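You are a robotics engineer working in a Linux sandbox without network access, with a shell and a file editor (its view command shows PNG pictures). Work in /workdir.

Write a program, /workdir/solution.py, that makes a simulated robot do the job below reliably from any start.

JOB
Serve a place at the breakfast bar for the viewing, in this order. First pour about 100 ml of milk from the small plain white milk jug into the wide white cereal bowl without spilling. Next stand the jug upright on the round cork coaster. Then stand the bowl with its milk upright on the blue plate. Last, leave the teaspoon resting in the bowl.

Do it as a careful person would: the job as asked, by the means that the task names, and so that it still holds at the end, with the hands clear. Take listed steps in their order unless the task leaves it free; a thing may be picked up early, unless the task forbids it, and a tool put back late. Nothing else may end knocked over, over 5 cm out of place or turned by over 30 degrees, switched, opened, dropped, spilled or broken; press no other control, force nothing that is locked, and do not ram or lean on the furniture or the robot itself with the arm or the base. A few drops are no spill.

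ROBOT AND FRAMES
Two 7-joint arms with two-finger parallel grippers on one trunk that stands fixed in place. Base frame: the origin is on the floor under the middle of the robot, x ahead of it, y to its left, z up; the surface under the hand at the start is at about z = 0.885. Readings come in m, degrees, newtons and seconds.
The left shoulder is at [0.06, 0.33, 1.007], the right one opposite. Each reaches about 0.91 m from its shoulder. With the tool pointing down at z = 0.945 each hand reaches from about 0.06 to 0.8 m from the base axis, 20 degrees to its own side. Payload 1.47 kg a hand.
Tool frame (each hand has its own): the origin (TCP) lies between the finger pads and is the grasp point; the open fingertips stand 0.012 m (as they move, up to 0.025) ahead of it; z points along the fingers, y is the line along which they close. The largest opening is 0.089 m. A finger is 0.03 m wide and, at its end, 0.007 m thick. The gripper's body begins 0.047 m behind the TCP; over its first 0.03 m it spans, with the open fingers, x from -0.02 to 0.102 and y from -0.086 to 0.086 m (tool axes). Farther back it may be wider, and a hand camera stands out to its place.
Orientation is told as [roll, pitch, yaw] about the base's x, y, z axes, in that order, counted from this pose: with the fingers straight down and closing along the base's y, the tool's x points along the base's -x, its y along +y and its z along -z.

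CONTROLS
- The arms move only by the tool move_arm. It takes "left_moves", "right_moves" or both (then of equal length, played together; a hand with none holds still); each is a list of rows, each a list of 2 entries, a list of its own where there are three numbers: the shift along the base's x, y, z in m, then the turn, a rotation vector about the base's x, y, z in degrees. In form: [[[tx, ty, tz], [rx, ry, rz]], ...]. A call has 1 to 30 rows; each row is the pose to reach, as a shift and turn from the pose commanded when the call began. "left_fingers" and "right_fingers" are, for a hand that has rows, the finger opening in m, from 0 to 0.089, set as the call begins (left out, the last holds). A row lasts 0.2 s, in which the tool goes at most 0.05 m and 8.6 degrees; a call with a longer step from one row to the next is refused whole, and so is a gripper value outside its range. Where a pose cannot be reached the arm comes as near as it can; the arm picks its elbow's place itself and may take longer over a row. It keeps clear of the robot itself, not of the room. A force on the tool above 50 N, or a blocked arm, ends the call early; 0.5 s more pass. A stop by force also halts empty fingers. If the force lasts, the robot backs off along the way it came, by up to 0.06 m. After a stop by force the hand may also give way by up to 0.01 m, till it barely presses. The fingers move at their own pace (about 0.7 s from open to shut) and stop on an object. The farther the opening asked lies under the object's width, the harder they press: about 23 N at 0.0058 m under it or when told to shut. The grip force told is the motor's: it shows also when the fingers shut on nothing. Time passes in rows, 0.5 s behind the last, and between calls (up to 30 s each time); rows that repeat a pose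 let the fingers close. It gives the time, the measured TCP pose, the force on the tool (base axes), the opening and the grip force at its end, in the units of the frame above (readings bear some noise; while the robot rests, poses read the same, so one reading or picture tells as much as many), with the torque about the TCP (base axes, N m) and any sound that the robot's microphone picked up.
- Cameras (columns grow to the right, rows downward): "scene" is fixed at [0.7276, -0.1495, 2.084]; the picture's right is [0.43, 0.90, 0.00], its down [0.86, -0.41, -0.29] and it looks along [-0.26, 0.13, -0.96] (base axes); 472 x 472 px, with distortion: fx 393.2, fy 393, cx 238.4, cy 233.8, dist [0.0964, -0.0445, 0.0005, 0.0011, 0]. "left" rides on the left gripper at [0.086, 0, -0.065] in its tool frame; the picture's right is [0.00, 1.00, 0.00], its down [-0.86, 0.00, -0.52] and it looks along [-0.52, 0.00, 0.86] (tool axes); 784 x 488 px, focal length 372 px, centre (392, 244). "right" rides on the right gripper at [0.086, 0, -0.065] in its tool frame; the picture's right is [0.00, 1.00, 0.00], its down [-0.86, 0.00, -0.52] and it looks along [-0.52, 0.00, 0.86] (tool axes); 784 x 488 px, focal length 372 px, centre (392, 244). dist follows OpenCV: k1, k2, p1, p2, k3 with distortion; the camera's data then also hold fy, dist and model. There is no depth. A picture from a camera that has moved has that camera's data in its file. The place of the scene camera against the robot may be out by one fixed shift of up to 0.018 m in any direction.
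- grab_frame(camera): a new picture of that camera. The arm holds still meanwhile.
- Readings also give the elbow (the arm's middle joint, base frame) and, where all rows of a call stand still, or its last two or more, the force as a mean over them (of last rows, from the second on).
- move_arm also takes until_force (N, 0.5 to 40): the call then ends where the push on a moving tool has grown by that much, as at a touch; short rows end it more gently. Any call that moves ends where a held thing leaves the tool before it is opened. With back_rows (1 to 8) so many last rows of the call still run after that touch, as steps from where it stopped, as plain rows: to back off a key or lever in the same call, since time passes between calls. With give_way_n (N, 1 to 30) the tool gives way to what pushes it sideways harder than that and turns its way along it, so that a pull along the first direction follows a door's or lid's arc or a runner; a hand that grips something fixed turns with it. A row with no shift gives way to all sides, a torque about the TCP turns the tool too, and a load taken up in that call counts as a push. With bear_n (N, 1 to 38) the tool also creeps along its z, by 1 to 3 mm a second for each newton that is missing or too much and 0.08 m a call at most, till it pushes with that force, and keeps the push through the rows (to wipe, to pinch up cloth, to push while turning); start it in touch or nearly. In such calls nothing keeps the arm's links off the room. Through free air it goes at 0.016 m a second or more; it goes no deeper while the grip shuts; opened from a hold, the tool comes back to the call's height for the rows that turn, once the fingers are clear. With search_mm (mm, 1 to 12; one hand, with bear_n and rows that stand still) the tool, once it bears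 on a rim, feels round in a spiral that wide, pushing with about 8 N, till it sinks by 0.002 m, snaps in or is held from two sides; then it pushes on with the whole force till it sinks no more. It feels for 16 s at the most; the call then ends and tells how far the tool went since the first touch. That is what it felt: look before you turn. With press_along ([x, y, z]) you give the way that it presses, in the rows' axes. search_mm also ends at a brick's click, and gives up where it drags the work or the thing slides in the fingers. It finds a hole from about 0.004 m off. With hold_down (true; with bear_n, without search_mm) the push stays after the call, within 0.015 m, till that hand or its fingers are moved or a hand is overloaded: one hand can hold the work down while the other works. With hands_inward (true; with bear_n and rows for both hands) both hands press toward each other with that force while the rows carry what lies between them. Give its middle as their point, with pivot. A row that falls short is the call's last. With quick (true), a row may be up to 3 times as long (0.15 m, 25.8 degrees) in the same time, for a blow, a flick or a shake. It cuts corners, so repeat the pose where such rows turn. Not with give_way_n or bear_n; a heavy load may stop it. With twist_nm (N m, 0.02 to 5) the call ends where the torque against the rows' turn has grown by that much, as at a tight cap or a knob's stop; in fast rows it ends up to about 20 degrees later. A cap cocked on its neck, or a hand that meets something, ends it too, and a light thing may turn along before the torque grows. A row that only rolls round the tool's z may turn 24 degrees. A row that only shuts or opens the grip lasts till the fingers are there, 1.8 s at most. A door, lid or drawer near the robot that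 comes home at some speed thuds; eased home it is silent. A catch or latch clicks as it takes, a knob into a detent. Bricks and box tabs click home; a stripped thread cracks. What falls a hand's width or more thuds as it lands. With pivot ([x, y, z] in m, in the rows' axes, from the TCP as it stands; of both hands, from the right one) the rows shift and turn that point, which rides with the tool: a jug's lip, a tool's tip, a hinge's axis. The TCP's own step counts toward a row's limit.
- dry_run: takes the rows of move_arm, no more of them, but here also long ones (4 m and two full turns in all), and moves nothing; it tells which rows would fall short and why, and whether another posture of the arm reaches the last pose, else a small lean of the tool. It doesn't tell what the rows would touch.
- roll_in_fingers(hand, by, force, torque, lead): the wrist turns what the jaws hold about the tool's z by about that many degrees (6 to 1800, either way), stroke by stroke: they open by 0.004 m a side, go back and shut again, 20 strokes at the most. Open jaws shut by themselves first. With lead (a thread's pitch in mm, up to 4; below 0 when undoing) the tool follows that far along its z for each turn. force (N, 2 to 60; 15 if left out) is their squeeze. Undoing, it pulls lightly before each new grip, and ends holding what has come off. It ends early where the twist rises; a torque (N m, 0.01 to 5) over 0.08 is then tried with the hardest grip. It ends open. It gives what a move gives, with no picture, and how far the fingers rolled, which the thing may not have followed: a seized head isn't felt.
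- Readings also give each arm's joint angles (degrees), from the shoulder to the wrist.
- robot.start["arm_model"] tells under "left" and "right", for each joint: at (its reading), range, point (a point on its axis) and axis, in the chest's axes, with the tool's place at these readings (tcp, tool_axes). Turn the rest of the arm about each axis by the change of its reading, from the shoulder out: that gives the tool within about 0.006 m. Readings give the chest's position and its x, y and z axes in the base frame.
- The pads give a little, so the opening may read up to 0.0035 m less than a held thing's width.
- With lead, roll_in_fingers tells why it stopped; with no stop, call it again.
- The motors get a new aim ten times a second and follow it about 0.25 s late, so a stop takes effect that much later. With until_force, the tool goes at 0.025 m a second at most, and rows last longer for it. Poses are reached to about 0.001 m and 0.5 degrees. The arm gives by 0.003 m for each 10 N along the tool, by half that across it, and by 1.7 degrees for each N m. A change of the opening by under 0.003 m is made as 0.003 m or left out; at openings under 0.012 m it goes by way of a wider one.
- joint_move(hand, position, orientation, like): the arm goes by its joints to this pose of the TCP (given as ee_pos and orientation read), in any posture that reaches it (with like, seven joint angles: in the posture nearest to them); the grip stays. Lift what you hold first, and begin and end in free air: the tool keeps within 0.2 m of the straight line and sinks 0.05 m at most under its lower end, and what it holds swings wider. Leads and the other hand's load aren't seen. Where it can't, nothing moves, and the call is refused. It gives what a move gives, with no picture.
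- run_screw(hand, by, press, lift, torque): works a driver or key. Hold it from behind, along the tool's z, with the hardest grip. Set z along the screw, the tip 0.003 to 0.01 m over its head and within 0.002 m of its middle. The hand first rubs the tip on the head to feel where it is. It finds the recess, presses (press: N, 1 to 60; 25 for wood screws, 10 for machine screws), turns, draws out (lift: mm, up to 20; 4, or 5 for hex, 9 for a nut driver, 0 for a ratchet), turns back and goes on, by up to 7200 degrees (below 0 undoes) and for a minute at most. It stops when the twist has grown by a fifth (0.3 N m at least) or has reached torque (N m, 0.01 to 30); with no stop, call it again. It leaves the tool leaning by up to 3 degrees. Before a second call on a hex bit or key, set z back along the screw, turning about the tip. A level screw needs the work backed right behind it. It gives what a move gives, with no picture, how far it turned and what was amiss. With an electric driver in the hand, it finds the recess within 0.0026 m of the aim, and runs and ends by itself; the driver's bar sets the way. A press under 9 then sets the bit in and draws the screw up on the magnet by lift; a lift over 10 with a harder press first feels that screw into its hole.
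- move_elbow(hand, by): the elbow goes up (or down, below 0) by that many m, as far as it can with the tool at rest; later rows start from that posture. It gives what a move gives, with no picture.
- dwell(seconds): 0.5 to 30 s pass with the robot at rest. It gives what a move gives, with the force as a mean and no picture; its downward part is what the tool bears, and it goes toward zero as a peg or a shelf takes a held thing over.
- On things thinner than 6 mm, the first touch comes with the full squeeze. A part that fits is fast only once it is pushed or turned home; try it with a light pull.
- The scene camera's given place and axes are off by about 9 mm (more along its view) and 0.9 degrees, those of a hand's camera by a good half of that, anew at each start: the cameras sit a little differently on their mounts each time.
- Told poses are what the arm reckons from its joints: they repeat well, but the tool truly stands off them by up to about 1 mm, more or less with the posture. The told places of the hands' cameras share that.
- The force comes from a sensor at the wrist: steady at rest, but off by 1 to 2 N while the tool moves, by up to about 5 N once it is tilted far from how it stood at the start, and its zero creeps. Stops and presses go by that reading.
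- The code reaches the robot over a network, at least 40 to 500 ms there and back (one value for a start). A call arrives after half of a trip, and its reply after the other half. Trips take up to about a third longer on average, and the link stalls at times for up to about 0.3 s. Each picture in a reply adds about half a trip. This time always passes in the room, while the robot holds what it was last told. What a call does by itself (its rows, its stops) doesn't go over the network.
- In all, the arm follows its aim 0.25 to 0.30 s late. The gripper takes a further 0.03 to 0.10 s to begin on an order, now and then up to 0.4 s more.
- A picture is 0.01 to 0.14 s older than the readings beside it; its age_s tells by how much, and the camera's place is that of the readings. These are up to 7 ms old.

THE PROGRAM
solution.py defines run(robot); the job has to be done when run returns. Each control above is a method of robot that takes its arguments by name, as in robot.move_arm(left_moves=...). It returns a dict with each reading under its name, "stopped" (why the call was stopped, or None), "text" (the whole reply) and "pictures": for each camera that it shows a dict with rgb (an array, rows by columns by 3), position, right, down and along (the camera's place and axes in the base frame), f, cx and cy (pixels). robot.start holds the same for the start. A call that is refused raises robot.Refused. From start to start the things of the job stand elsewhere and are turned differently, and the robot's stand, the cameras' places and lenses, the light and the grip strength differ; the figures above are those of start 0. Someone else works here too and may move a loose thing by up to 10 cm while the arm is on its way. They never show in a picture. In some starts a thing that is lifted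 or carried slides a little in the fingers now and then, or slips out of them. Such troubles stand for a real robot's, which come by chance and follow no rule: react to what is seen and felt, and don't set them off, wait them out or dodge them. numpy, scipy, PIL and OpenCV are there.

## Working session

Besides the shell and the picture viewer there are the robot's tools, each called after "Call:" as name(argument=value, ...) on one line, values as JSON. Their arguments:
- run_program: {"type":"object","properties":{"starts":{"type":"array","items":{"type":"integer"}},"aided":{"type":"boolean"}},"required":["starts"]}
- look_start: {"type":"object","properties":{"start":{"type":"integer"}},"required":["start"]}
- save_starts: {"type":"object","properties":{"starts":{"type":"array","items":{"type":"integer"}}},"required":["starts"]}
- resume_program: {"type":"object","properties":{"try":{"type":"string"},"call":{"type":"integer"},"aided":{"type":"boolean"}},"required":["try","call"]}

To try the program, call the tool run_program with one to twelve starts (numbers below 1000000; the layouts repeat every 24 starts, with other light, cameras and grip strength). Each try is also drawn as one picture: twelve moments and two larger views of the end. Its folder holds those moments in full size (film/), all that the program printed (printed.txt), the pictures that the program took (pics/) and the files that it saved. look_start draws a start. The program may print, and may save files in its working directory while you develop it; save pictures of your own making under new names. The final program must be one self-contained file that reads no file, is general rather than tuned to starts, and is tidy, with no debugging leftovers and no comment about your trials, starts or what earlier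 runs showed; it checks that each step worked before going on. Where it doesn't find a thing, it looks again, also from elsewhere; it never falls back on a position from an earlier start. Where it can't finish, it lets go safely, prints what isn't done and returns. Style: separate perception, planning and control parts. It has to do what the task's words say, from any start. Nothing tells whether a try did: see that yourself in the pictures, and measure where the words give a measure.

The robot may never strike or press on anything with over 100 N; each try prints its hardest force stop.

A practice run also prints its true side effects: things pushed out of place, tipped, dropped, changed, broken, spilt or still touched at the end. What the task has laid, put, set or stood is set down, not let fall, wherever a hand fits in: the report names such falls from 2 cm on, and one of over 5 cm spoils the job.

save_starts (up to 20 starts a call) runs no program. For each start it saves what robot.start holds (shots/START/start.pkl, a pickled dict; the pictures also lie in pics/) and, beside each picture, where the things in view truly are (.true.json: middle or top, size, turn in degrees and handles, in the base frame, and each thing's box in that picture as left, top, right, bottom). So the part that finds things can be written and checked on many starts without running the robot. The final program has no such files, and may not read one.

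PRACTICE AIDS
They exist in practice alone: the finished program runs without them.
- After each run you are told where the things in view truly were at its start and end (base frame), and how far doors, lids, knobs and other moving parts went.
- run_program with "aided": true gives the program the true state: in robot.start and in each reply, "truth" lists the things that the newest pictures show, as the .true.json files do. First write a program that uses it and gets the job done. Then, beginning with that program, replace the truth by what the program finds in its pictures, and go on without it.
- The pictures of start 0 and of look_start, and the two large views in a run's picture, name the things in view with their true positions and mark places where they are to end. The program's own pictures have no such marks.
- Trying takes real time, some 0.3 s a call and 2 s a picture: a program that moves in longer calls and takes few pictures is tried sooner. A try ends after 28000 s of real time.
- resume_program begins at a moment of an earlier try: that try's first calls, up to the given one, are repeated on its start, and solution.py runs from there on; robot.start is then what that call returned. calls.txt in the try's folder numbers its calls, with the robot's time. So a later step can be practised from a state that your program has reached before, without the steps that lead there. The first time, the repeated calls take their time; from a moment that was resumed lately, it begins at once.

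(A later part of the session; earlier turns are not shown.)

```bash
cd /workdir/dev; cat p4_plan.py
```

```text
def ramp(value, easy, hard):
    """0 where a value is easy, rising to 1 where it is hard, and on beyond that."""
    return np.maximum((value - easy) / (hard - easy), 0)


def clearance(balls, radii, posts):
    """Least distance of balls (n, k, 3) from upright posts, given as x, y, radius, top."""
    least = np.full(len(balls), np.inf)
    for x, y, radius, top in posts:
        level = np.maximum(np.hypot(balls[..., 0] - x, balls[..., 1] - y) - radius, 0)
        least = np.minimum(least, (np.hypot(level, np.maximum(balls[..., 2] - top, 0)) - radii).min(axis=1))
    return least


def roof(places, radius, posts):
    """Height of the highest post within a radius of each place; 0 where there is none."""
    near = np.linalg.norm(places[..., None, :2] - posts[:, :2], axis=-1) < posts[:, 2] + radius
    return (near * posts[:, 3]).max(axis=-1, initial=0)


def floor_under(name, poses, posts, margin):
    """Height of the highest post under or beside a thing at each of some poses."""
    return np.max([roof((poses @ shift(x))[:, :3, 3], radius + margin, posts)
                   for x, radius, _ in POSTS[name]], axis=0)


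def least_heights(name, hold, tools, posts, margin):
    """How high each tool pose has to be for the hand and its load to pass over the posts."""
    loads, balls = tools @ inv(hold.grip), moved(tools, HAND_BALLS[:, :3])
    floor = np.maximum(floor_under(name, loads, posts, margin) + LIFT, BAR + hold.style.lift)
    for_hand = roof(balls, 0.03 + margin, posts) + HAND_BALLS[:, 3] + 0.01 - balls[..., 2]
    return tools[:, 2, 3] + np.maximum(floor - loads[:, 2, 3], for_hand.max(axis=1))


def cheapest(costs, count):
    """The indices of the lowest few costs that aren't barred."""
    order = np.argsort(costs, axis=None)[:count]
    return list(zip(*np.unravel_index(order[costs.flat[order] < BARRED], costs.shape)))


def spread(places, count):
    """A few of the places, far from each other."""
    if len(places) <= count:
        return places
    chosen = [places[np.linalg.norm(places - places.mean(axis=0), axis=1).argmin()]]
    while len(chosen) < count:
        chosen.append(places[np.linalg.norm(places[:, None] - chosen, axis=2).min(axis=1).argmax()])
    return np.array(chosen)


class Layout:
    """What is known of the bar: the job's things, other things, and where it is bare."""

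    def __init__(self, poses, clutter, bare):
        self.poses, self.clutter, self.bare = poses, clutter, bare
        self.among = cv2.convexHull(np.array([pose[:2, 3] for pose in poses.values()], np.float32))

    def posts(self, without):
        return np.array([(*moved(pose, np.array([[x, 0, 0]]))[0, :2], radius, pose[2, 3] + top)
                         for name, pose in self.poses.items() if name != without
                         for x, radius, top in POSTS[name]])

    def all_posts(self, without):
        return np.r_[self.posts(without), self.clutter]

    def beyond(self, places):
        """How far places lie outside the part that is surely on the bar: that among the job's things."""
        return np.array([max(-cv2.pointPolygonTest(self.among, tuple(place), True), 0) for place in places])

    def free_places(self, name):
        """Bare places for a thing."""
        free = roof(self.bare, LOAD_RADIUS + 0.01, self.all_posts(name)) == 0
        return self.bare[free & (self.beyond(self.bare) == 0)]

    def stopovers(self, name, here):
        """The aim to stand a thing on the bare bar: where it stood, near where it is, or farther off."""
        places, last = self.free_places(name), self.poses[name]
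        distances = np.linalg.norm(places - here[:2, 3], axis=1)
        places = [*places[np.argsort(distances)[:1]], *spread(places[distances < 0.2], 5), *spread(places, 6)]
        places = np.unique(places + [last[:2, 3]] * int(last[2, 3] < BAR + 0.003), axis=0)
        stops = np.array([standing(place, BAR, heading) for place in places for heading in range(0, 360, 15)])
        efforts = np.array([6 * apart(stop, here) + turned_by(stop, here) / 120 for stop in stops])
        efforts += REGRASP * (floor_under(name, stops, self.all_posts(name), 0.0) > BAR + 0.005)
        return Aim(stops.reshape(-1, 1, 4, 4), efforts, (BY_HANDLE, BY_NECK, BY_RIM, BY_STEM))

    def ways(self, name, hold, direct):
        """Ways for the tool that take a load round or just over the things in a direct way, with their costs.

        The map makes other things larger than they are, so in need a way may cut through their outskirts.
        """
        bulge = np.sin(np.linspace(0, np.pi, len(direct))).clip(0) ** 0.8
        bows = [(0, 0, height) for height in (0, 0.06, 0.12)]
        bows += [bow for size in (0.05, 0.1, 0.16, 0.23) for bow in ring(size, 0, 8)]
        for bow in bows:
            way = direct.copy()
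            way[:, :2, 3] += np.outer(bulge, bow[:2])
            steps = np.linalg.norm(np.diff(way[:, :2, 3], axis=0, prepend=way[:1, :2, 3]), axis=1)
            along, outside = np.cumsum(steps), self.beyond((way @ inv(hold.grip))[:, :2, 3])
            wide, close, bold = (least_heights(name, hold, way, posts, margin) for posts, margin in (
                (self.all_posts(name), MARGIN), (self.all_posts(name), 0.004), (self.posts(name), MARGIN)))
            for least, risk in ((wide, 0), (close, 6), (bold, 12)):
                heights = np.maximum(least, direct[:, 2, 3].min() + bulge * bow[2])
                heights[[0, -1]] = np.maximum(heights, direct[:, 2, 3])[[0, -1]]
                way[:, 2, 3] = (heights - np.abs(along[:, None] - along)).max(axis=1)
                drop, cutting = (way @ inv(hold.grip))[:, 2, 3] - BAR, way[:, 2, 3] < close - 0.001
                yield way.copy(), risk + steps @ (1 + (drop / hold.style.lift) ** 2 + 10 * outside + 200 * cutting)


class Reach:
    """Judges the postures and the ways of one arm."""

    def __init__(self, chain, other_shoulder):
        self.chain = chain
        self.robot = [MAST, (*chain.shoulder[:2], *OWN_COLUMN), (*other_shoulder[:2], *PARKED_ARM)]
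        self.shunned = []

    def shun(self, pose, cost):
        """Make a tool pose dearer that the arm has failed to get to."""
        self.shunned.append((pose, cost))

    def strain(self, poses, joints, posts=(), clutter=()):
        """How awkward it is to take each tool pose with each posture."""
        tools, points, axes = self.chain.forward(joints)
        wrist, (low, high) = points[:, 4], self.chain.limits
        balls = np.concatenate([moved(poses, HAND_BALLS[:, :3]),
                                points[:, 4:5] + FOREARM_BALLS[:, :2] @ axes[:, 4:6],
                                points[:, 3:4] + ELBOW_BALLS[:, :1] @ axes[:, 3:4]], 1)
        radii = np.r_[HAND_BALLS[:, -1], FOREARM_BALLS[:, -1], ELBOW_BALLS[:, -1]]
        needs = np.array([ramp(np.linalg.norm((tools - poses) * (0.2, 0.2, 0.2, 1), axis=(1, 2)), 0.002, 0.004),
                          ramp(np.degrees(np.minimum(joints - low, high - joints)).min(axis=1), 30, 4),
                          ramp(np.linalg.norm(wrist - self.chain.shoulder, axis=1), 0.58, 0.647),
                          ramp(clearance(balls, radii, self.robot), 0.06, 0.005),
                          ramp(clearance(balls, radii, [(0, 0, 2, BAR), *posts]), 0.03, 0.003),
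                          ramp(clearance(balls, radii, clutter), 0.04, -0.02)])
        cost = (2.5, 2.5, 2.5, 2.5, 2.5, 6) @ np.minimum(needs, 2) ** 3 + BARRED * (needs.max(axis=0) >= 1)
        cost += (joints[:, 2::2] ** 2).sum(axis=1) / 12
        for pose, extra in self.shunned:
            cost += extra * (np.linalg.norm((poses - pose) * (1, 1, 1, 12), axis=(1, 2)) < 0.5)
        return cost

    def course(self, joints, series, posts=(), clutter=()):
        """The cost of going from each posture through each series of tool poses, and the
        postures at these poses.  Things count at the poses, not on the way between them."""
        joints = np.array(np.broadcast_to(joints, (len(series), 7)))
        worst, travel, postures = np.zeros(len(series)), np.zeros(len(series)), []
        for poses in np.swapaxes(series, 0, 1):
            live = np.flatnonzero(worst < BARRED)
            if len(live):
                moving = joints[live]
                for going, between in self.chain.steps(moving, poses[live]):
                    rows = live[going]
                    travel[rows] += np.linalg.norm(moving[going] - joints[rows], axis=1)
                    joints[rows] = moving[going]
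                    worst[rows] = np.maximum(worst[rows], self.strain(between, joints[rows]))
                worst[live] = np.maximum(worst[live], self.strain(poses[live], joints[live], posts, clutter))
            postures.append(joints.copy())
        return worst + 0.15 * travel, np.stack(postures, 1)

    def raised(self, pose, joints, height):
        """A tool pose lifted to a height and drawn toward the shoulder as far as that needs; and its posture."""
        pulls = np.array([0, 0.015, 0.03, 0.06, 0.1, 0.15, 0.2, -0.05, -0.1])
        coordinates = np.repeat(self.chain.coordinates(pose[None]), len(pulls), 0)
        coordinates[:, 0] -= pulls
        coordinates[:, 2] += max(height - pose[2, 3], 0)
        poses = self.chain.poses_at(coordinates)
        ends = self.chain.reached(joints, poses)
        best = (self.strain(poses, ends) + 20 * np.abs(pulls)).argmin()
        return poses[best], ends[best]

    def overlook(self, pose, height):
        """A tool pose at a height from which the hand's camera looks down on a thing; and its posture."""
        offset = (pose[:3, 3] - self.chain.shoulder)[:2]
        close = np.clip((0.5 - np.linalg.norm(offset)) / 0.2, 0, 1)
        tool = standing(pose[:2, 3], height, bearing(offset)) @ shift(0.05 * (close - 1)) @ aimed(0, 54 + 22 * close)
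        return self.raised(tool, self.chain.postures(tool[None])[0], height)

    def low_way(self, name, layout, hold, start, series):
        """Tool poses that take a load to the first of a series and leave the arm in a
        posture to go on through the others; and the strain of all that."""
        ways, costs = zip(*layout.ways(name, hold, self.chain.arc(start, series[0])(np.linspace(0, 1, 33))))
        obstacles, marks = (layout.posts(name), layout.clutter), np.array(ways)[:, ::2]
        level = marks[:, 0, 2, 3] < start[2, 3] + 0.005
        marks[level, 0] = marks[level, 1]  # where the arm already is doesn't count
        strains, postures = self.course(hold.joints, marks, *obstacles)
        strains += self.course(postures[:, -1], np.array([series] * len(ways)), *obstacles)[0]
        best = (strains + costs).argmin()
        return [*ways[best], series[0]], strains[best]


class Planner:
    """Chooses the arm, the grip and the goal for a thing, by running through what the arm would do."""

    def __init__(self, reaches, layout, kind):
        self.reaches, self.layout, self.kind = reaches, layout, kind
        self.obstacles = layout.posts(kind.name), layout.clutter

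    def holds(self, poses, styles, count):
        """For each of some poses of the thing, the easiest few holds in which each arm takes it there."""
        styles, grips, dislikes = zip(*(grip for grip in self.kind.grips if grip[0] in styles))
        grasps = (poses[:, None] @ np.array(grips)).reshape(-1, 4, 4)
        series = np.concatenate([np.stack([grasps @ shift(z=-FAR_LOOK), grasps], 1)] * len(Chain.SEEDS))
        found = [[] for _ in poses]
        for hand, reach in self.reaches.items():
            costs, postures = reach.course(reach.chain.entries(series[:len(grasps), 0]), series, *self.obstacles)
            costs = costs.reshape(-1, len(poses), len(grips)) + dislikes
            postures = postures.reshape(*costs.shape, 2, 7)
            for index, holds in enumerate(found):
                holds += [Hold(hand, styles[k], grips[k], *postures[seed, index, k], costs[seed, index, k])
                          for seed, k in cheapest(costs[:, index], count)]
        return found

    def costs(self, holds, aim):
        """The whole cost of each hold (rows) with each goal of an aim (columns)."""
        costs = np.full((len(holds), len(aim.goals)), BARRED)
        arrivals = np.zeros((*costs.shape, 7))
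        for hand, reach in self.reaches.items():
            rows = [row for row, hold in enumerate(holds) if hold.hand == hand and hold.style in aim.styles]
            if rows:
                series = np.concatenate([tool_series(aim.goals, holds[row].grip, aim.target) for row in rows])
                if not aim.afterwards:  # the hand has to draw back
                    series = np.concatenate([series, series[:, -1:] @ shift(z=-NEAR_LOOK - 0.02)], 1)
                joints = np.repeat([holds[row].joints for row in rows], len(aim.goals), 0)
                course, postures = reach.course(joints, series, *self.obstacles)
                costs[rows] = course.reshape(len(rows), -1) + aim.costs + [[holds[row].cost] for row in rows]
                arrivals[rows] = postures[:, 0].reshape(len(rows), -1, 7)
        if aim.afterwards:
            chosen = cheapest(costs, 16)
            onward = [holds[row]._replace(joints=arrivals[row, column], cost=0.0) for row, column in chosen]
            costs += DEAD_END
            for index, later in zip(chosen, self.costs(onward, aim.afterwards).min(axis=1)):
                costs[index] += min(later - DEAD_END, 0)
        return costs

    def direct(self, aim, here, held=None):
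        """The cheapest way to bring the thing straight to a goal."""
        holds = held or self.holds(here[None], aim.styles, 16)[0]
        costs = self.costs(holds, aim)
        return next((Handling(costs[row, column], holds[row], goal=aim.goals[column])
                     for row, column in cheapest(costs, 1)), Handling(BARRED))

    def indirect(self, aim, here, held=None):
        """The cheapest way to bring the thing to a goal by setting it down once for a new hold."""
        stopovers = self.layout.stopovers(self.kind.name, here)
        holds = held or self.holds(here[None], stopovers.styles, 12)[0]
        costs = self.costs(holds, stopovers)
        firsts = [Handling(costs[:, stop].min() + REGRASP, holds[costs[:, stop].argmin()],
                           stopover=stopovers.goals[stop, 0]) for stop, in cheapest(costs.min(axis=0, initial=BARRED), 100)]
        if not firsts:
            return Handling(BARRED)
        seconds = self.holds(np.array([first.stopover for first in firsts]), aim.styles, 3)
        pairs = [(first, hold._replace(cost=hold.cost + first.cost))
                 for first, holds in zip(firsts, seconds) for hold in holds]
        costs = self.costs([hold for _, hold in pairs], aim)
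        return next((pairs[row][0]._replace(cost=costs[row, column]) for row, column in cheapest(costs, 1)),
                    Handling(BARRED))

    def resting_place(self, here, held):
        """The easiest way to put the thing down on the bare bar, be it ever so hard."""
        stopovers = self.layout.stopovers(self.kind.name, here)
        costs = self.costs(held, stopovers)
        row, column = np.unravel_index(costs.argmin(), costs.shape)
        return Handling(costs.min(), held[row], stopover=stopovers.goals[column, 0])

    def handling(self, aim, here, held=None):
        """The hold to take the thing with, and either its goal or where to set it down for a new hold."""
        direct = self.direct(aim, here, held)
        if direct.cost < (3.5 if aim.afterwards else 2.5) * REGRASP:
            return direct
        return min(direct, self.indirect(aim, here, held), key=lambda handling: handling.cost)


def place_for_bowl(reaches, layout, jug):
    """Where to bring the empty bowl, if the jug can hardly be poured where it stands; else None."""
    here = layout.poses["bowl"]
    places = [standing(place, BAR) for place in spread(layout.free_places("bowl"), 6)]
    least, best = BARRED, None
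    for plan, choice, enough in ((Planner.direct, [None], 3.5), (Planner.direct, places, 3.5),
                                 (Planner.indirect, [None], 4.5), (Planner.indirect, places[:4], 0)):
        for place in choice:
            other = layout if place is None else Layout({**layout.poses, "bowl": place}, layout.clutter, layout.bare)
            cost = plan(Planner(reaches, other, jug), aim_to_pour(other), layout.poses["jug"]).cost
            cost += 0 if place is None else REGRASP + 3 * apart(place, here)
            if cost < least:
                least, best = cost, place
        if least < enough * REGRASP:
            break
    return best


def tool_series(goals, grip, target=None):
    """The tool's poses for one or many series of a thing's poses, led by one to look at a target from."""
    series = goals @ grip
    return series if target is None else np.concatenate([viewing(series[..., :1, :, :], target), series], -3)


def is_near(pose, other):
    return apart(pose, other) < 0.015 and abs(wrapped(heading_of(pose) - heading_of(other))) < 12


def parking_pose(chain):
    side = np.sign(chain.shoulder[1])
    return shift(*chain.shoulder + (0.02, 0.35 * side, 0.24)) @ aimed(90 * side, 80)


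def survey_poses(chain, side_step):
    """Poses from which a hand looks down on the far and on the near part of its half of the bar."""
    side = np.sign(chain.shoulder[1])
    return [shift(0.6, 0.18 * side + side_step / 2, BAR + 0.43) @ aimed(0, 54),
            shift(0.32, 0.3 * side + side_step, BAR + 0.44) @ aimed(0, 69)]


def pitched(tools, least):
    """Tool poses that point down by some least angle; turned for that about a level axis
    through the origin."""
    stack = tools.reshape(-1, 4, 4).copy()
    level = about_z(bearing(stack[:, :3, 2])).apply((0, 1, 0))
    more = np.maximum(least - dip_of(stack), 0)
    stack[:, :3] = Rotation.from_rotvec(level * more[:, None], degrees=True).as_matrix() @ stack[:, :3]
    return stack.reshape(tools.shape)


def viewing(tools, point):
    """Tool poses, pitched and shifted so that the hand's camera sees a point past the fingers and the jug."""
    tools = pitched(tools, VIEW_PITCH)
    sight = tools[..., :3, :3] @ SIGHT
    camera = point + sight * (VIEW_HEIGHT - point[2]) / sight[..., 2:]
    tools[..., :3, 3] = camera - tools[..., :3, :3] @ CAMERA
    return tools


def handle_grip(heading, pitch):
    return shift(-0.0665, 0, 0.062) @ aimed(heading, pitch) @ shift(z=-0.004)


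def jug_grips():
    """From the side, one finger through the handle, on which the jug stays if the grip gives.

    Where no arm reaches that, the jug is first turned or fetched by its neck.
    """
    grips = [(BY_HANDLE, handle_grip(side, pitch), cost)
             for side in (90, -90) for pitch, cost in ((18, 0.0), (24, 0.6), (12, 0.3))]
    for side, skew in box((0, 180), (0, 20, -20, 40, -40), [0])[:, :2]:
        for pitch, cost in ((43, 0.5), (33, 1.0), (20, 2.0)):
            grip = turn("z", side + skew) @ shift(-0.009, 0, 0.099) @ aimed(0, pitch)
            grips.append((BY_NECK, grip, cost + (skew / 30) ** 2))
    return grips


def bowl_grips():
    """A pinch on the rim, along the wall."""
    return [(BY_RIM, turn("z", side) @ shift(0.0735, 0, 0.0615) @ turn("y", 20) @ aimed(facing, 90), 0.0)
            for side in range(0, 360, 20) for facing in (-90, 90)]


def spoon_grips():
    """Across the handle from above, leaning where the reach needs it."""
    grips = []
    for facing, along, across in box((180, 0), (0, -15, 15, -30, 30, -42, 42), (0, -10, 10, -20, 20)):
        tool = turn("y", along) @ turn("x", across) @ aimed(facing, 90)
        lowest = np.abs(tool[2, :2]) @ (0.015, 0.022)  # from the fingertips' middle to their corner
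        cost = (along / 25) ** 2 + (across / 8) ** 2 + 0.5 * (facing == 0)
        grips.append((BY_STEM, shift(-0.02, 0, lowest) @ tool @ shift(z=-0.0245), cost))
    return grips


def pouring(bowl, heading, tilt):
    """Pose of the jug at a tilt, its lip as low over the bowl as its belly lets it be."""
    behind, height = (np.interp(tilt, (0, 30, 55, 90), values)
                      for values in ((0.05, 0.035, 0.022, 0.02), (0.125, 0.1, 0.058, 0.04)))
    return (standing(bowl[:2, 3], bowl[2, 3] + BOWL_HEIGHT + height, heading) @ shift(-behind)
            @ turn("y", tilt) @ shift(-0.036, 0, -JUG_HEIGHT))


def tilt_for(rest):
    """The tilt at which so many ml stay in the jug."""
    return np.interp(-rest, np.negative(JUG_HOLDS), JUG_TILTS)


def aim_at(base, height, style, slack=0.0):
    """Poses just over and on the middle of a base and, at a cost, a little off it."""
    offsets = np.r_[[[0, 0, 0]], ring(slack, 0, 4 if slack else 0)]
    goals = np.array([standing(base[:2, 3] + offset[:2], base[2, 3] + height, heading)
                      for offset in offsets for heading in range(0, 360, 15)])
    return Aim(np.stack([shift(z=LIFT) @ goals, goals], 1), np.repeat(2.0 * offsets.any(axis=1), 24), [style])


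def aim_to_pour(layout):
    bowl = layout.poses["bowl"]
    goals = np.array([[pouring(bowl, heading, tilt) for tilt in (0, 30, 60, 90)] for heading in range(0, 360, 15)])
    return Aim(goals, np.zeros(len(goals)), [BY_HANDLE], bowl[:3, 3] + (0, 0, 0.03), aim_at_coaster(layout))


def aim_at_coaster(layout):
    coaster = layout.poses["coaster"]
    return aim_at(coaster, COASTER_HEIGHT, BY_HANDLE, 0.012)._replace(target=coaster[:3, 3])


def aim_at_plate(layout):
    return aim_at(layout.poses["plate"], PLATE_WELL, BY_RIM)


def aim_into_bowl(layout):
    """The spoon beside the plates and facing the bowl, unless it is already nearer; level over the bowl;
    then with its head on the bowl's floor and its handle just over the rim."""
    bowl, spoon = layout.poses["bowl"], layout.poses["spoon"]
    askew = np.arange(-180, 180, 15)
    heads = np.array([standing(bowl[:2, 3], bowl[2, 3], bearing((bowl - spoon)[:2, 3]) + angle) for angle in askew])
    goals = [heads @ shift(-0.03, 0, BOWL_HEIGHT + 0.05), heads @ shift(z=0.016) @ turn("y", 38) @ shift(-0.046)]
    if apart(spoon, bowl) > MAT_RIM + 0.03:
        goals.insert(0, heads @ shift(-MAT_RIM - 0.08, 0, BAR + 0.025 - bowl[2, 3]))
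    return Aim(np.stack(goals, 1), np.abs(askew) / 20, [BY_STEM])


def lookouts(layout):
    """Two places, side by side, over which the spoon comes in above the plates."""
    bowl = layout.poses["bowl"]
    way = standing(bowl[:2, 3], BAR, bearing((layout.poses["spoon"] - bowl)[:2, 3]))
    return [way @ shift(0.14, side) for side in (-0.06, 0.06)]
```

```bash
cd /workdir/dev; cat p5_control.py w_dev.py
```

```text
# =============================================================================
# Control
# =============================================================================

LOFT = 1.14  # height from which an empty hand swings freely
ROW_TIME, MOST_ROWS = 0.2, 30
LIFTING_SPEED, CARRYING_SPEED = 0.04, 0.12
KNOCK = 8.0  # N that show that an empty hand has met something


class Setback(Exception):
    """Something went wrong that another attempt may mend."""


class OutOfSight(Setback):
    """A thing isn't near where it was last seen."""

    def __init__(self, name):
        super().__init__(f"the {name} isn't where it should be")
        self.name = name


def eased(count):
    """Shares of a way, row by row, that start and end gently."""
    return (1 - np.cos(np.linspace(0, np.pi, count + 1)[1:])) / 2


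class Arm:
    """One arm with its gripper and its camera."""

    def __init__(self, robot, hand, reach):
        self.robot, self.hand, self.reach, self.chain = robot, hand, reach, reach.chain
        self.reading = robot.start
        self.mount = Sighting(np.eye(4), 0.0)  # how the camera sits, and how surely that is known
        self.purpose = []  # the tool poses that its present moves lead up to

    def read(self, name):
        return self.reading[f"{self.hand}_{name}"]

    @property
    def pose(self):
        rotation = Rotation.from_euler("xyz", self.read("orientation"), degrees=True)
        return pose_of(self.read("ee_pos"), rotation.as_matrix() @ TOOL_DOWN)

    @property
    def joints(self):
        return np.radians(self.read("joint angles"))

    @property
    def gap(self):
        return self.read("finger_gap")

    def rows(self, poses):
        now = self.pose
        turns = Rotation.from_matrix(poses[:, :3, :3] @ now[:3, :3].T).as_rotvec(degrees=True)
        for last, this in zip(turns, turns[1:]):
            if np.linalg.norm(this - last) > 180:  # past a half turn, keep on turning the same way
                this -= 360 * this / np.linalg.norm(this)
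        return {f"{self.hand}_moves": np.stack([poses[:, :3, 3] - now[:3, 3], turns], 1).tolist()}

    def fail_at(self, pose, reason):
        """Give up a move, and have later plans keep off its pose and its purpose."""
        for shunned in (pose, *self.purpose):
            self.reach.shun(shunned, 10)
        raise Setback(f"{self.hand} hand to {np.round(pose[:3, 3], 2)}: {reason}")

    def check_reach(self, poses):
        if "fall short" in self.robot.dry_run(**self.rows(poses))["text"]:
            self.fail_at(poses[-1], "out of reach")

    def follow(self, poses, until_force=None):
        """Run through poses, one a row; tells whether the force asked for ended that early."""
        options = {"until_force": until_force} if until_force else {}
        self.reading = self.robot.move_arm(**self.rows(poses), **options)
        stopped = self.reading["stopped"]
        if stopped and "as much as was asked" in stopped:
            return True
        if stopped and "left the tool" in stopped:
            raise Setback(stopped)
        if stopped:
            self.fail_at(self.pose, stopped)
        if distance(self.pose, poses[-1]) > 0.008 or turned_by(self.pose, poses[-1]) > 4:
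            self.fail_at(poses[-1], "fell short")
        return False

    def glide(self, *poses, speed=0.18, spin=35.0, until_force=None):
        """Go smoothly through poses; speed and spin are the peak rates a second."""
        way = self.chain.arc(self.pose, *poses)
        marks = way(np.linspace(0, 1, 17))
        length = np.linalg.norm(np.diff(marks[:, :3, 3], axis=0), axis=1).max() * 16
        angle = max(turned_by(a, b) for a, b in zip(marks, marks[1:])) * 16
        rows = max(3, np.pi / 2 * max(length / speed, angle / spin) / ROW_TIME)
        legs = int(np.ceil(rows / MOST_ROWS))
        if length > 0.1 or angle > 15:
            self.check_reach(marks[1:])
        shares = eased(int(np.ceil(rows / legs)))
        return any(self.follow(way((leg + shares) / legs), until_force) for leg in range(legs))

    def ease_to(self, pose, speed=LIFTING_SPEED):
        """Go to a pose close by, or as near to it as the arm can."""
        with contextlib.suppress(Setback):
            self.glide(pose, speed=speed)

    def grope_to(self, goal):
        """Go to a pose among things so slowly that the hand can stop at a touch."""
        start = self.pose
        if self.glide(goal, until_force=KNOCK):
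            touched = self.pose
            self.ease_to(start)
            self.fail_at(touched, "something is in the way")

    def turn_joints(self, goal, posture):
        """Go by the joints to a pose and a posture; False if the robot finds no way."""
        angles = Rotation.from_matrix(goal[:3, :3] @ TOOL_DOWN).as_euler("xyz", degrees=True)
        try:
            self.reading = self.robot.joint_move(hand=self.hand, position=goal[:3, 3].tolist(),
                                                 orientation=angles.tolist(), like=np.degrees(posture).tolist())
        except self.robot.Refused:
            return False
        if self.reading["stopped"]:
            self.fail_at(goal, self.reading["stopped"])
        return True

    def swing(self, goal, posture):
        """Go to a pose in free air and there take a posture: at once, in two halves, or else by rows."""
        if not self.turn_joints(goal, posture):
            middle = self.chain.arc(self.pose, goal)(np.array([0.5]))
            self.turn_joints(middle[0], self.chain.reached(posture, middle)[0])
            if not self.turn_joints(goal, posture):
                self.glide(goal)

    def rise(self, height=LOFT):
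        if self.pose[2, 3] < height - 0.01:
            self.glide(self.reach.raised(self.pose, self.joints, height)[0], speed=0.22)

    def go_to(self, goal, posture=None):
        """Bring the empty hand to a pose from above, with the arm in its natural or in a given posture."""
        posture = self.chain.postures(goal[None])[0] if posture is None else posture
        self.rise()
        if goal[2, 3] < LOFT - 0.01:
            self.swing(*self.reach.raised(goal, posture, LOFT))
            self.grope_to(goal)
        else:
            self.swing(goal, posture)

    def fingers(self, opening):
        if abs(opening - self.gap) > 0.002:
            self.reading = self.robot.move_arm(**{f"{self.hand}_moves": [[[0, 0, 0], [0, 0, 0]]] * 5,
                                                  f"{self.hand}_fingers": opening})

    def weight(self):
        """What the tool bears now, against a zero that creeps."""
        self.reading = self.robot.dwell(seconds=0.6)
        return -self.read("mean force")[2]

    def view(self):
        """A new view from the hand, the fingers left out of it."""
        picture = self.robot.grab_frame(camera=self.hand)["pictures"][self.hand]
        if self.gap > OPEN - 0.001:
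            self.mount = max(self.mount, calibrate_camera(View(picture), self.pose), key=lambda s: s.score)
        view = View(picture, self.mount.pose)
        for finger in finger_hulls(self.gap):
            view.hide(moved(self.pose, finger))
        return view


# ---- development wrapper ----
import pickle as _pk, time as _time
np.set_printoptions(precision=4, suppress=True, linewidth=170)
_NAMES = {"jug": "milk jug", "bowl": "cereal bowl", "coaster": "coaster", "plate": "side plate", "spoon": "teaspoon"}
_S = {"truth": {}, "n": 0, "log": [], "clock": 0, "calls": 0}
_run = run
import builtins as _b
_DETAIL = []
def print(*a, **k):
    line = " ".join(str(x) for x in a); _DETAIL.append(line)
    if line.startswith(("Setback", "Not done", "Done", "clock")): _b.print(line[:200])


class _Proxy:
    def __init__(s, r):
        s._r = r; s.start = r.start; s.Refused = r.Refused
    def __getattr__(s, k):
        f = getattr(s._r, k)
        def g(**a):
            _S["calls"] += 1
            try:
                r = f(**a)
            except s.Refused as e:
                print("   REFUSED", k, str(e)[:300]); raise
            _S["clock"] = r.get("clock", _S["clock"])
            if k == "grab_frame":
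                _S["n"] += 1
                _S["truth"] = {t["name"]: t for t in r.get("truth", []) if "size" in t}
            if k == "dry_run" and "fall short" in r["text"]:
                print("   DRY", r["text"][:400])
            if r.get("stopped") and "as much as was asked" not in r["stopped"]:
                print("   STOPPED", r["stopped"][:300])
            for l in r["text"].split("\n"):
                if "sound" in l or "heard" in l: print("   ", _S["clock"], l[:200])
            return r
        return g


def _true_pose(name, t):
    if name == "jug":
        return standing(t["centre"], t["foot_top_z"][0], t["yaw"] + 180) @ shift(0.0175)
    return standing(t["centre"], BAR if name in ("plate", "coaster") else t["foot_top_z"][0], t["yaw"] if name == "spoon" else 0)


_vinit = View.__init__
def _v(self, picture, correction=np.eye(4)):
    _vinit(self, picture, correction); self.n = _S["n"]; self.truth = _S["truth"]; self.corr = correction
View.__init__ = _v


def _rec(kind, view, *args, out=None):
    _S["log"].append(dict(kind=kind, n=view.n, corr=view.corr, clear=cv2.imencode(".png", view.clear)[1], args=args, truth=view.truth, out=out))


def _fmt(p):
    return f"({p[0,3]:.4f},{p[1,3]:.4f},{p[2,3]:.3f}) h{heading_of(p):.0f}"


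def _wrap_finder(name, F):
    def g(view, last, half):
        t = view.truth.get(_NAMES[name]); T = _true_pose(name, t) if t else None
        if USE_TRUTH:
            r = Sighting(T, 1.0) if t and np.abs(T[:2, 3] - last[:2, 3]).max() < half else Sighting(None, 0.0)
        else:
            r = F.find(view, last, half)
        _rec(name, view, np.array(last), half, out=tuple(r))
        ok = r.score > (F.nearby if half < 0.5 else F.anywhere)
        if half < 0.5 or ok:
            print(f"   [{_S['calls']}] pic{view.n} {name}:", "" if ok else "MISS", f"{_fmt(r.pose)} s{r.score:.2f} d{apart(r.pose,last)*1000:.0f}" if r.pose is not None else None,
                  f"err {((r.pose-T)[:3,3]*1000).round(1)} {wrapped(heading_of(r.pose)-heading_of(T)):.0f}" if r.pose is not None and t and not USE_TRUTH else "")
            if half < 0.5 and (not ok or apart(r.pose, last) > 0.02): _NOTES.append(f"{name}@{view.n}:" + (f"moved{apart(r.pose,last)*1000:.0f}" if ok else f"miss{r.score:.2f}"))
        return r
    return F._replace(find=g)


_NOTES = []
for _k in FINDERS:
    FINDERS[_k] = _wrap_finder(_k, FINDERS[_k])

def _scored(f0, *a):
    global fit_outline
    g0 = fit_outline; box_ = []
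    def f(*a): box_.append(g0(*a)); return box_[-1]
    fit_outline = f
    r = f0(*a); fit_outline = g0
    return r, max(b.score for b in box_)
_sa = find_close_up
def find_close_up(view, shape, pose):
    name = {id(JUG_OUTLINE): "jug", id(BOWL_OUTLINE): "bowl", id(SPOON_OUTLINE): "spoon"}[id(shape)]
    r, sc = _scored(_sa, view, shape, pose); t = view.truth.get(_NAMES[name]); T = _true_pose(name, t) if t else None
    _rec("close", view, name, pose, out=(r, sc))
    print(f"   [{_S['calls']}] pic{view.n} close {name} {sc:.2f}", f"d{apart(r,pose)*1000:.1f}" if r is not None else "MISS",
          f"true-exp {((inv(pose)@T)[:3,3]*1000).round(1)} {wrapped(heading_of(T)-heading_of(pose)):.0f} tilt {t['tilt']}" if t else "")
    if sc < 0.5: _NOTES.append(f"close-{name}@{view.n}:{sc:.2f}")
    if USE_TRUTH and t: return T if apart(T, pose) < 0.006 else None
    return r
_fh = find_held_jug
def find_held_jug(view, last, tool):
    r, sc = _scored(_fh, view, last, tool); t = view.truth.get("milk jug")
    _rec("held", view, last, tool, out=(r, sc))
    d = Rotation.from_matrix((inv(last) @ r)[:3, :3]).as_rotvec(degrees=True) if r is not None else None
    print(f"   [{_S['calls']}] pic{view.n} in hand s{sc:.2f}", "MISS" if r is None else f"turn {d.round(0)} tilt {tilt_of(r):.0f}", f"true {t['tilt']}" if t else "")
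    if r is None or np.linalg.norm(d) > 9: _NOTES.append(f"held@{view.n}:" + (f"miss{sc:.2f}" if r is None else f"turn{np.linalg.norm(d):.0f}"))
    return None if USE_TRUTH else r
_edge = milk_edge
def milk_edge(view, bowl):
    _S["edge"] = _edge(view, bowl); return _S["edge"]
_milk = milk_in
def milk_in(view, bowl):
    v = _milk(view, bowl); _rec("milk", view, bowl, out=v); print(f"   pic{view.n} MILK {v}", np.array(_S["edge"])); _NOTES.append(f"ml{v or 0:.0f}/{_S['edge'][1]:.2f}"); return v
_feel = Load.feel
def _fl(self):
    g = _S.get("gap"); _feel(self); _S["gap"] = (self.kind.name, self.arm.gap)
    if g and g[0] == self.kind.name and abs(g[1] - self.arm.gap) > 0.0005:
        print(f"   [{_S['calls']}] GAP {g} -> {self.arm.gap}"); _NOTES.append(f"g{g[0][0]}{self.arm.gap*1000:.1f}")
Load.feel = _fl
_look = Server.look
def _lk(self, arm):
    v = _look(self, arm)
    t = self.load and v.truth.get(_NAMES[self.load.kind.name])
    if t: print(f"   pic{v.n} held {self.load.kind.name} tilt {t['tilt']}/{tilt_of(self.load.pose):.0f} off {((_true_pose(self.load.kind.name, t) - self.load.pose)[:3,3]*1000).round(0)} gap {arm.gap}")
    _rec("look", v, dict(self.layout.poses), self.load and self.load.pose, arm.pose)
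    return v
Server.look = _lk
_sp = streak_in
def streak_in(view, bowl):
    r = _sp(view, bowl); _rec("inbowl", view, bowl, out=r); print(f"   pic{view.n} spoon in bowl", r); _NOTES.append(f"streak{r:.2f}"); return r
_pdt = Server.pour_out
def _pd(self, goal, amount):
    p0, r0 = self.poured, self.rest; r = _pdt(self, goal, amount)
    print(f"   [{_S['calls']}] TIP {amount:.0f} rest {r0:.0f}->{self.rest:.0f} weighed {self.poured-p0:.0f}"); _NOTES.append(f"r{self.rest:.0f}w{self.poured-p0:.0f}" if r else "slid"); return r
Server.pour_out = _pd
_map = map_bar
def map_bar(views, poses):
    r = _map(views, poses); _S["log"].append(dict(kind="map", ns=[v.n for v in views], poses=dict(poses))); print("   map", len(r[0]), len(r[1])); return r

_handling = Planner.handling
def _h(self, aim, here, held=None):
    p = _handling(self, aim, here, held)
    _S["log"].append(dict(kind="plan", thing=self.kind.name, poses=dict(self.layout.poses), clutter=self.layout.clutter, bare=self.layout.bare, here=here, held=held and [tuple(h._replace(style=tuple(h.style))) for h in held], call=_S["calls"]))
    if p.hold:
        z = p.hold.grip[:3, 2]
        print(f"[{_S['calls']}] t={_S['clock']:.0f} PLAN {self.kind.name} {p.hold.hand} pitch {-np.degrees(np.arcsin(z[2])):.0f} skew {bearing(z):.0f} cost {p.cost:.1f}",
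              "stop " + _fmt(p.stopover) if p.stopover is not None else "goal " + _fmt(p.goal[0]))
        if self.kind is JUG: _NOTES.append(f"[{'h' if held else p.hold.hand[0].upper()}{p.cost:.0f}{'stop' if p.stopover is not None else ''}]")
    return p
Planner.handling = _h
_pfb = place_for_bowl
def place_for_bowl(*a):
    r = _pfb(*a)
    if r is not None: print("BOWL to", _fmt(r)); _NOTES.append("[bowl]")
    return r

_fingers = Arm.fingers
def _f(self, opening):
    _S.pop("gap", None)
    if opening == 0: _S["w0"] = self.weight() if WEIGH else 0
    _fingers(self, opening)
    if opening == 0: print(f"   [{_S['calls']}] shut gap {self.gap:.4f} force {self.read('finger_force')} F {self.read('force')} z {self.pose[2,3]:.4f}")
Arm.fingers = _f
_sd = Server.set_down
def _s(self, goal, force=3.0):
    _S["end"] = goal @ self.load.grip()
    _sd(self, goal, force)
Server.set_down = _s
_lg = Server.let_go
def _l(self, pose):
    arm = self.load.arm; kind = self.load.kind
    if "end" in _S: print(f"   [{_S['calls']}] release {kind.name} dz {(arm.pose[2,3]-_S['end'][2,3])*1000:.1f} gap {arm.gap}")
    _S.pop("end", None); _lg(self, pose)
Server.let_go = _l
_carry = Reach.low_way
def _c(self, name, layout, hold, start, series):
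    w, c0 = _carry(self, name, layout, hold, start, series); P = (np.array(w) @ inv(hold.grip))[:, :3, 3]
    c, J = self.course(hold.joints, np.r_[w, series][None], layout.posts(name), layout.clutter)
    print(f"   [{_S['calls']}] way {np.linalg.norm(np.diff(P,axis=0),axis=1).sum():.2f}/{apart(start,series[0]):.2f} s{c[0]:.1f} foot mm", ((P[::3,2]-BAR)*1000).round().astype(int), np.degrees(J[0,len(w)-1]).round().astype(int))
    if c[0] > 8: _NOTES.append(f"way{c[0]:.0f}")
    return w, c0
Reach.low_way = _c


_follow = Arm.follow
def _fo(self, poses, until_force=None):
    a = self.read("joint angles"); p0 = self.pose
    try: return _follow(self, poses, until_force)
    finally: _S["log"].append(dict(kind="move", hand=self.hand, call=_S["calls"], a=a, b=self.read("joint angles"), p0=p0, poses=poses, p1=self.pose, force=self.read("force")))
Arm.follow = _fo
_fa = Arm.fail_at
def _fail(self, pose, reason):
    print(f"   [{_S['calls']}] FAIL", reason[:80]); _NOTES.append("FAIL"); _fa(self, pose, reason)
Arm.fail_at = _fail
_swing = Arm.swing
def _sw(self, goal, posture):
    a = self.read("joint angles"); like = np.degrees(posture)
    try: return _swing(self, goal, posture)
    finally:
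        _S["log"].append(dict(kind="swing", hand=self.hand, call=_S["calls"], a=a, b=self.read("joint angles"), like=like, p1=self.pose))
        d = np.abs(like - self.read("joint angles")).max()
        if d > 8: print(f"   [{_S['calls']}] SWING", like.round(), self.read("joint angles")); _NOTES.extend([f"swing{d:.0f}"] * int(d > 25))
Arm.swing = _sw


_ffs = find_fallen_spoon
def find_fallen_spoon(views, last):
    backdrops = [b.view for b in _S["server"].backdrops]
    r = _ffs(views, last); t = views[0].truth.get("teaspoon") or views[1].truth.get("teaspoon")
    _S["log"].append(dict(kind="fallen", ns=[v.n for v in views + backdrops], corrs=[v.corr for v in views + backdrops], clears=[cv2.imencode(".png", v.clear)[1] for v in views + backdrops], truth=t, out=r, bowl=_S["server"].layout.poses["bowl"]))
    m = (r @ shift(z=0.006))[:3, 3] if r is not None else None
    tz = t and np.array([*t["centre"][:2], np.mean(t["foot_top_z"])])
    print(f"   [{_S['calls']}] pic{views[0].n} FALLEN", r is not None and f"{_fmt(r)} slope {pitch_of(r):.0f}", t and f"true r{np.linalg.norm(tz[:2]-_S['server'].layout.poses['bowl'][:2,3]):.3f} z{np.array(t['foot_top_z'])-BAR} tilt {t['tilt']} yaw {t['yaw']}", t and r is not None and f"err {((m-tz)*1000).round()}")
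    _NOTES.append("fallen" + ("" if r is not None else "None")); return r
_init = Server.__init__
def _in(self, robot): _init(self, robot); _S["server"] = self; _S["rng"] = np.random.default_rng(int(abs(robot.start["left_ee_pos"][0]) * 1e4)); _S["drops"] = DROP
Server.__init__ = _in
_fo2 = Arm.follow
def _fd(self, poses, until_force=None):
    sv = _S["server"]; L = sv.load
    if _S["drops"] and L and L.kind.name == "spoon" and not until_force and _S.get("armed"):
        r = np.linalg.norm((poses @ inv(L.seat))[:, :2, 3] - sv.layout.poses["bowl"][:2, 3], axis=1)
        k = np.flatnonzero(r < _S["armed"])
        if len(k) and len(poses) > 5:
            k = max(k[0] - 1, 0); _S["armed"] = 0; _S["drops"] -= 1
            if k: _fo2(self, poses[:k])
            self.reading = self.robot.move_arm(**self.rows(poses[k:k + 3]), **{f"{self.hand}_fingers": 0.02})
            _fingers(self, 0.0); _NOTES.append("DROP")
            raise Setback("forced: left the tool")
    return _fo2(self, poses, until_force)
Arm.follow = _fd
_ls = Server.leave_spoon
_pick = Server.pick
def _pk_(self, kind, hold):
    r = _pick(self, kind, hold)
    if kind.name == "spoon":
        _NOTES.append(f"pick{self.arms[hold.hand].gap*1000:.0f}" if r else "nopick")
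        if r and _S["drops"]:
            if apart(self.layout.poses["spoon"], self.layout.poses["bowl"]) < 0.2 and "spoon0" in _S:
                arm = self.load.arm; arm.glide(shift(z=0.04) @ arm.pose); self.look(arm)
                b = self.layout.poses["bowl"]; d = bearing((b - _S["spoon0"])[:2, 3]); self.stand_at(standing(b[:2, 3], BAR, d) @ shift(-0.26) @ turn("z", _S["rng"].uniform(-30, 30)), insist=True); return False
            _S.setdefault("spoon0", self.layout.poses["spoon"]); _S["armed"] = _S["rng"].uniform(0.03, 0.13)
    return r
Server.pick = _pk_
if DROP:
    Server.pour = Server.stand_jug = lambda self: True
    MOST_ROUNDS, MOST_SETBACKS = 14, 12


def _dump(self):
    if self.take(BOWL, aim_at_plate(self.layout)) is None: return False
    arm = self.load.arm
    arm.glide(shift(z=0.09) @ arm.pose); P = self.load.pose; g = self.load.seat; a = bearing(g[:3, 3])
    best = None
    for sign in (1, -1):
        poses = [P @ turn("z", a) @ shift(0, 0, 0.05) @ turn("x", sign * t) @ shift(0, 0, -0.05) @ turn("z", -a) @ g for t in np.linspace(0, 85, 31)[1:]]
        try:
            arm.check_reach(np.array(poses)); back = arm.pose
            arm.follow(np.array(poses)); self.robot.dwell(seconds=6); arm.follow(np.array(poses[::-1])); break
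        except Setback as e: print("Setback", e)
    raise SystemExit
if DUMP: Server.stand_bowl = _dump


def run(robot):
    t0 = _time.process_time()
    try:
        if SURVEY_ONLY: Server(_Proxy(robot)).survey()
        else: _run(_Proxy(robot))
    except SystemExit: pass
    finally:
        _pk.dump(_S["log"], open("log.pkl", "wb"))
        _b.print(" ".join(_NOTES)[:700])
        print(f"clock {_S['clock']} calls {_S['calls']} pics {_S['n']} cpu {_time.process_time()-t0:.0f}")
        open("detail.txt", "w").write("\n".join(_DETAIL) + "\n")
```

```bash
cd /workdir/dev; cat t_sp.py | head -50; cat t_sp2.py | head -40; cat t_plan.py; ls ../runs | tail -5; ls ../runs | wc -l
```

```text
from ds import *
ims=[]
for e in entries(sys.argv[1],['inbowl']):
    v=view_of(e); b=e['args'][0]; s=streak_in(v,b)
    ims.append(crop(v,b[:3,3]+(0,0,.05),.11,size=260,stretch=False,text=f"{e['name']} {s:.2f}"))
sheet(ims[-24:],'sp.png',6,1)
from ds import *
pos=[];neg=[]
for e in entries('0[123]*',['inbowl','bowl']):
    if e['kind']=='inbowl': pos.append(streak_in(view_of(e),e['args'][0])); last=e
    elif e['out'] and e['out'][0] is not None and e['out'][1]>.6 and 'teaspoon' in e['truth'].keys()|{'teaspoon'}:
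        b=e['out'][0]; v=view_of(e); t=e['truth'].get('teaspoon')
        if t and np.linalg.norm(np.array(t['centre'][:2])-b[:2,3])<.08: continue
        if b[2,3]>BAR+.008 and v.camera[2,3]>1.1: neg.append((streak_in(v,b),e['name'],e['n']))
print(np.sort(pos).round(2)); print([(round(float(a),3),b,c) for a,b,c in sorted(neg)[::-1][:12]],len(neg))
from ds import *
from t_hand import truth
from multiprocessing import Pool
Kind=namedtuple('Kind','name grips')
K={'jug':Kind('jug',jug_grips()),'bowl':Kind('bowl',bowl_grips()),'spoon':Kind('spoon',spoon_grips())}
SLID=os.environ.get('SLID'); JIT=int(os.environ.get('JIT',0))
def true_layout(s):
    T=truth(s); j=T['milk jug']
    P={'jug':standing(j['centre'],BAR,j['yaw']+180)@shift(.0175),'bowl':standing(T['cereal bowl']['centre'],BAR),'coaster':standing(T['coaster']['centre'],BAR),'plate':standing(T['side plate']['centre'],BAR),'spoon':standing(T['teaspoon']['centre'],BAR,T['teaspoon']['yaw'])}
    if JIT:
        rng=np.random.default_rng(JIT*100+s); n=['jug','jug','bowl','coaster','spoon'][rng.integers(5)]; a=rng.uniform(0,7); P[n]=shift(.08*np.cos(a),.08*np.sin(a))@P[n]@turn('z',rng.uniform(-30,30))
    F=standing(T['side plate']['centre'],0,T['side plate']['yaw']+90)
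    cl=[(*moved(F,np.array([[.31+x,.34+y,0]]))[0,:2],.028,BAR+min(.14,.06+1.5*min(.12-abs(x),.18-abs(y)))) for x in np.linspace(-.11,.11,6) for y in np.linspace(-.17,.17,9)]
    return Layout(P,np.array(cl),box(np.arange(.2,1,.02),np.arange(-.6,.8,.02),[0])[:,:2])
def desc(p):
    if p.hold is None: return 'NONE'
    g=p.hold.grip; z=g[:3,2]
    return f"{p.hold.hand[0]}(p{-np.degrees(np.arcsin(z[2])):.0f},{bearing(z):.0f})c{p.cost:.1f}"+(f"stop({p.stopover[0,3]:.2f},{p.stopover[1,3]:.2f},{heading_of(p.stopover):.0f})" if p.stopover is not None else "")
def variants(h): return [h._replace(grip=pitched(h.grip,p),cost=(turned_by(pitched(h.grip,p),h.grip)/6)**2) for p in LOW_PITCHES]
def chain_of(R,L,name,aimf,held=None,at=None,ways=None):
    o=''
    for _ in range(4):
        aim=aimf(L); here=at if held else L.poses[name]; held=held and variants(held); p=Planner(R,L,K[name]).handling(aim,here,held); o+=desc(p)
        if p.hold is None and held:
            so=L.stopovers(name,here); p=Planner(R,L,K[name]).direct(so,here,held)
            if p.hold: p=p._replace(stopover=p.goal[0]); o+='>'+desc(p)
        if p.hold is None: return o,None,None
        h=p.hold; r=R[h.hand]; a=at if held else shift(z=h.style.lift)@here
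        b=shift(z=h.style.lift)@p.stopover if p.stopover is not None else p.goal[0] if aim.target is None else viewing(p.goal[0]@h.grip,aim.target)@inv(h.grip)
        rest=p.goal@h.grip if p.stopover is None else (p.stopover@h.grip)[None]
        w=np.array(r.low_way(name,L,h,a@h.grip,np.r_[(b@h.grip)[None],rest])[0]); F=(w@inv(h.grip))[:,:3,3]
        st,J=r.course(h.joints,np.r_[w,rest][None],L.posts(name),L.clutter)
        d=np.linalg.norm(np.diff(F,axis=0),axis=1); o+=f"[{d.sum():.2f} s{st[0]:.1f}] "; ways.append(F)
        if p.stopover is None:
            if not aim.afterwards: L.poses[name]=p.goal[-1]
            h=h._replace(joints=J[0,len(w)-1],cost=0.0)
            if SLID and aim.afterwards:
                t=b@h.grip; pin=shift(*h.grip[:3,3]); z=h.grip[:3,2]
                g=pitched(pin@turn('y',-18)@turn('x',np.sign(z[1])*np.degrees(np.arcsin(-z[2])))@inv(pin)@h.grip,11); h=h._replace(grip=g); b=t@inv(g)
            return o,h,b
        L.poses[name]=p.stopover; held=None
    return o+'LOOP',None,None
def one(s):
    d=pickle.load(open(f'../shots/{s}/start.pkl','rb')); C={h:Chain(d,h) for h in('left','right')}
    R={'left':Reach(C['left'],C['right'].shoulder),'right':Reach(C['right'],C['left'].shoulder)}; L=true_layout(s); t0=time.time(); W=[]
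    im=np.full((260,330,3),255,np.uint8); px=lambda p:(int(190-p[1]*250),int(280-p[0]*250))
    for x,y,r,t in L.all_posts(None): cv2.circle(im,px((x,y)),int(r*250),(120,120,120),1)
    cv2.putText(im,str(s),(2,14),0,.5,(0,0,0),1)
    pl=place_for_bowl(R,L,K['jug']); pre=''
    if pl is not None: pre=f'BOWL({pl[0,3]:.2f},{pl[1,3]:.2f}) '; L.poses['bowl']=pl; cv2.circle(im,px(pl[:2,3]),18,(255,0,0),1)
    a,h,at=chain_of(R,L,'jug',aim_to_pour,ways=W)
    if SLID and h: a+='|P '+desc(Planner(R,L,K['jug']).direct(aim_to_pour(L)._replace(afterwards=None),at,variants(h)))
    b=chain_of(R,L,'jug',aim_at_coaster,h,at,W)[0]; c=chain_of(R,L,'bowl',aim_at_plate,ways=W)[0]; e=chain_of(R,L,'spoon',aim_into_bowl,ways=W)[0]
    for F in W:
        for p,q in zip(F,F[1:]): z=q[2]-BAR; cv2.line(im,px(p),px(q),(0,160,0) if z<.035 else (0,170,255) if z<.06 else (0,0,255),2)
    print(s,pre+a,'|CO',b,'|B',c,'|S',e,f'{time.time()-t0:.0f}s',flush=True); return im
if __name__=='__main__':
    with Pool(2) as p: sheet(p.map(one,[int(x) for x in sys.argv[2:]] or range(24),1),sys.argv[1],5,1.0)
039_start92
039_start93
039_start94
039_start95
039_start96
110
```

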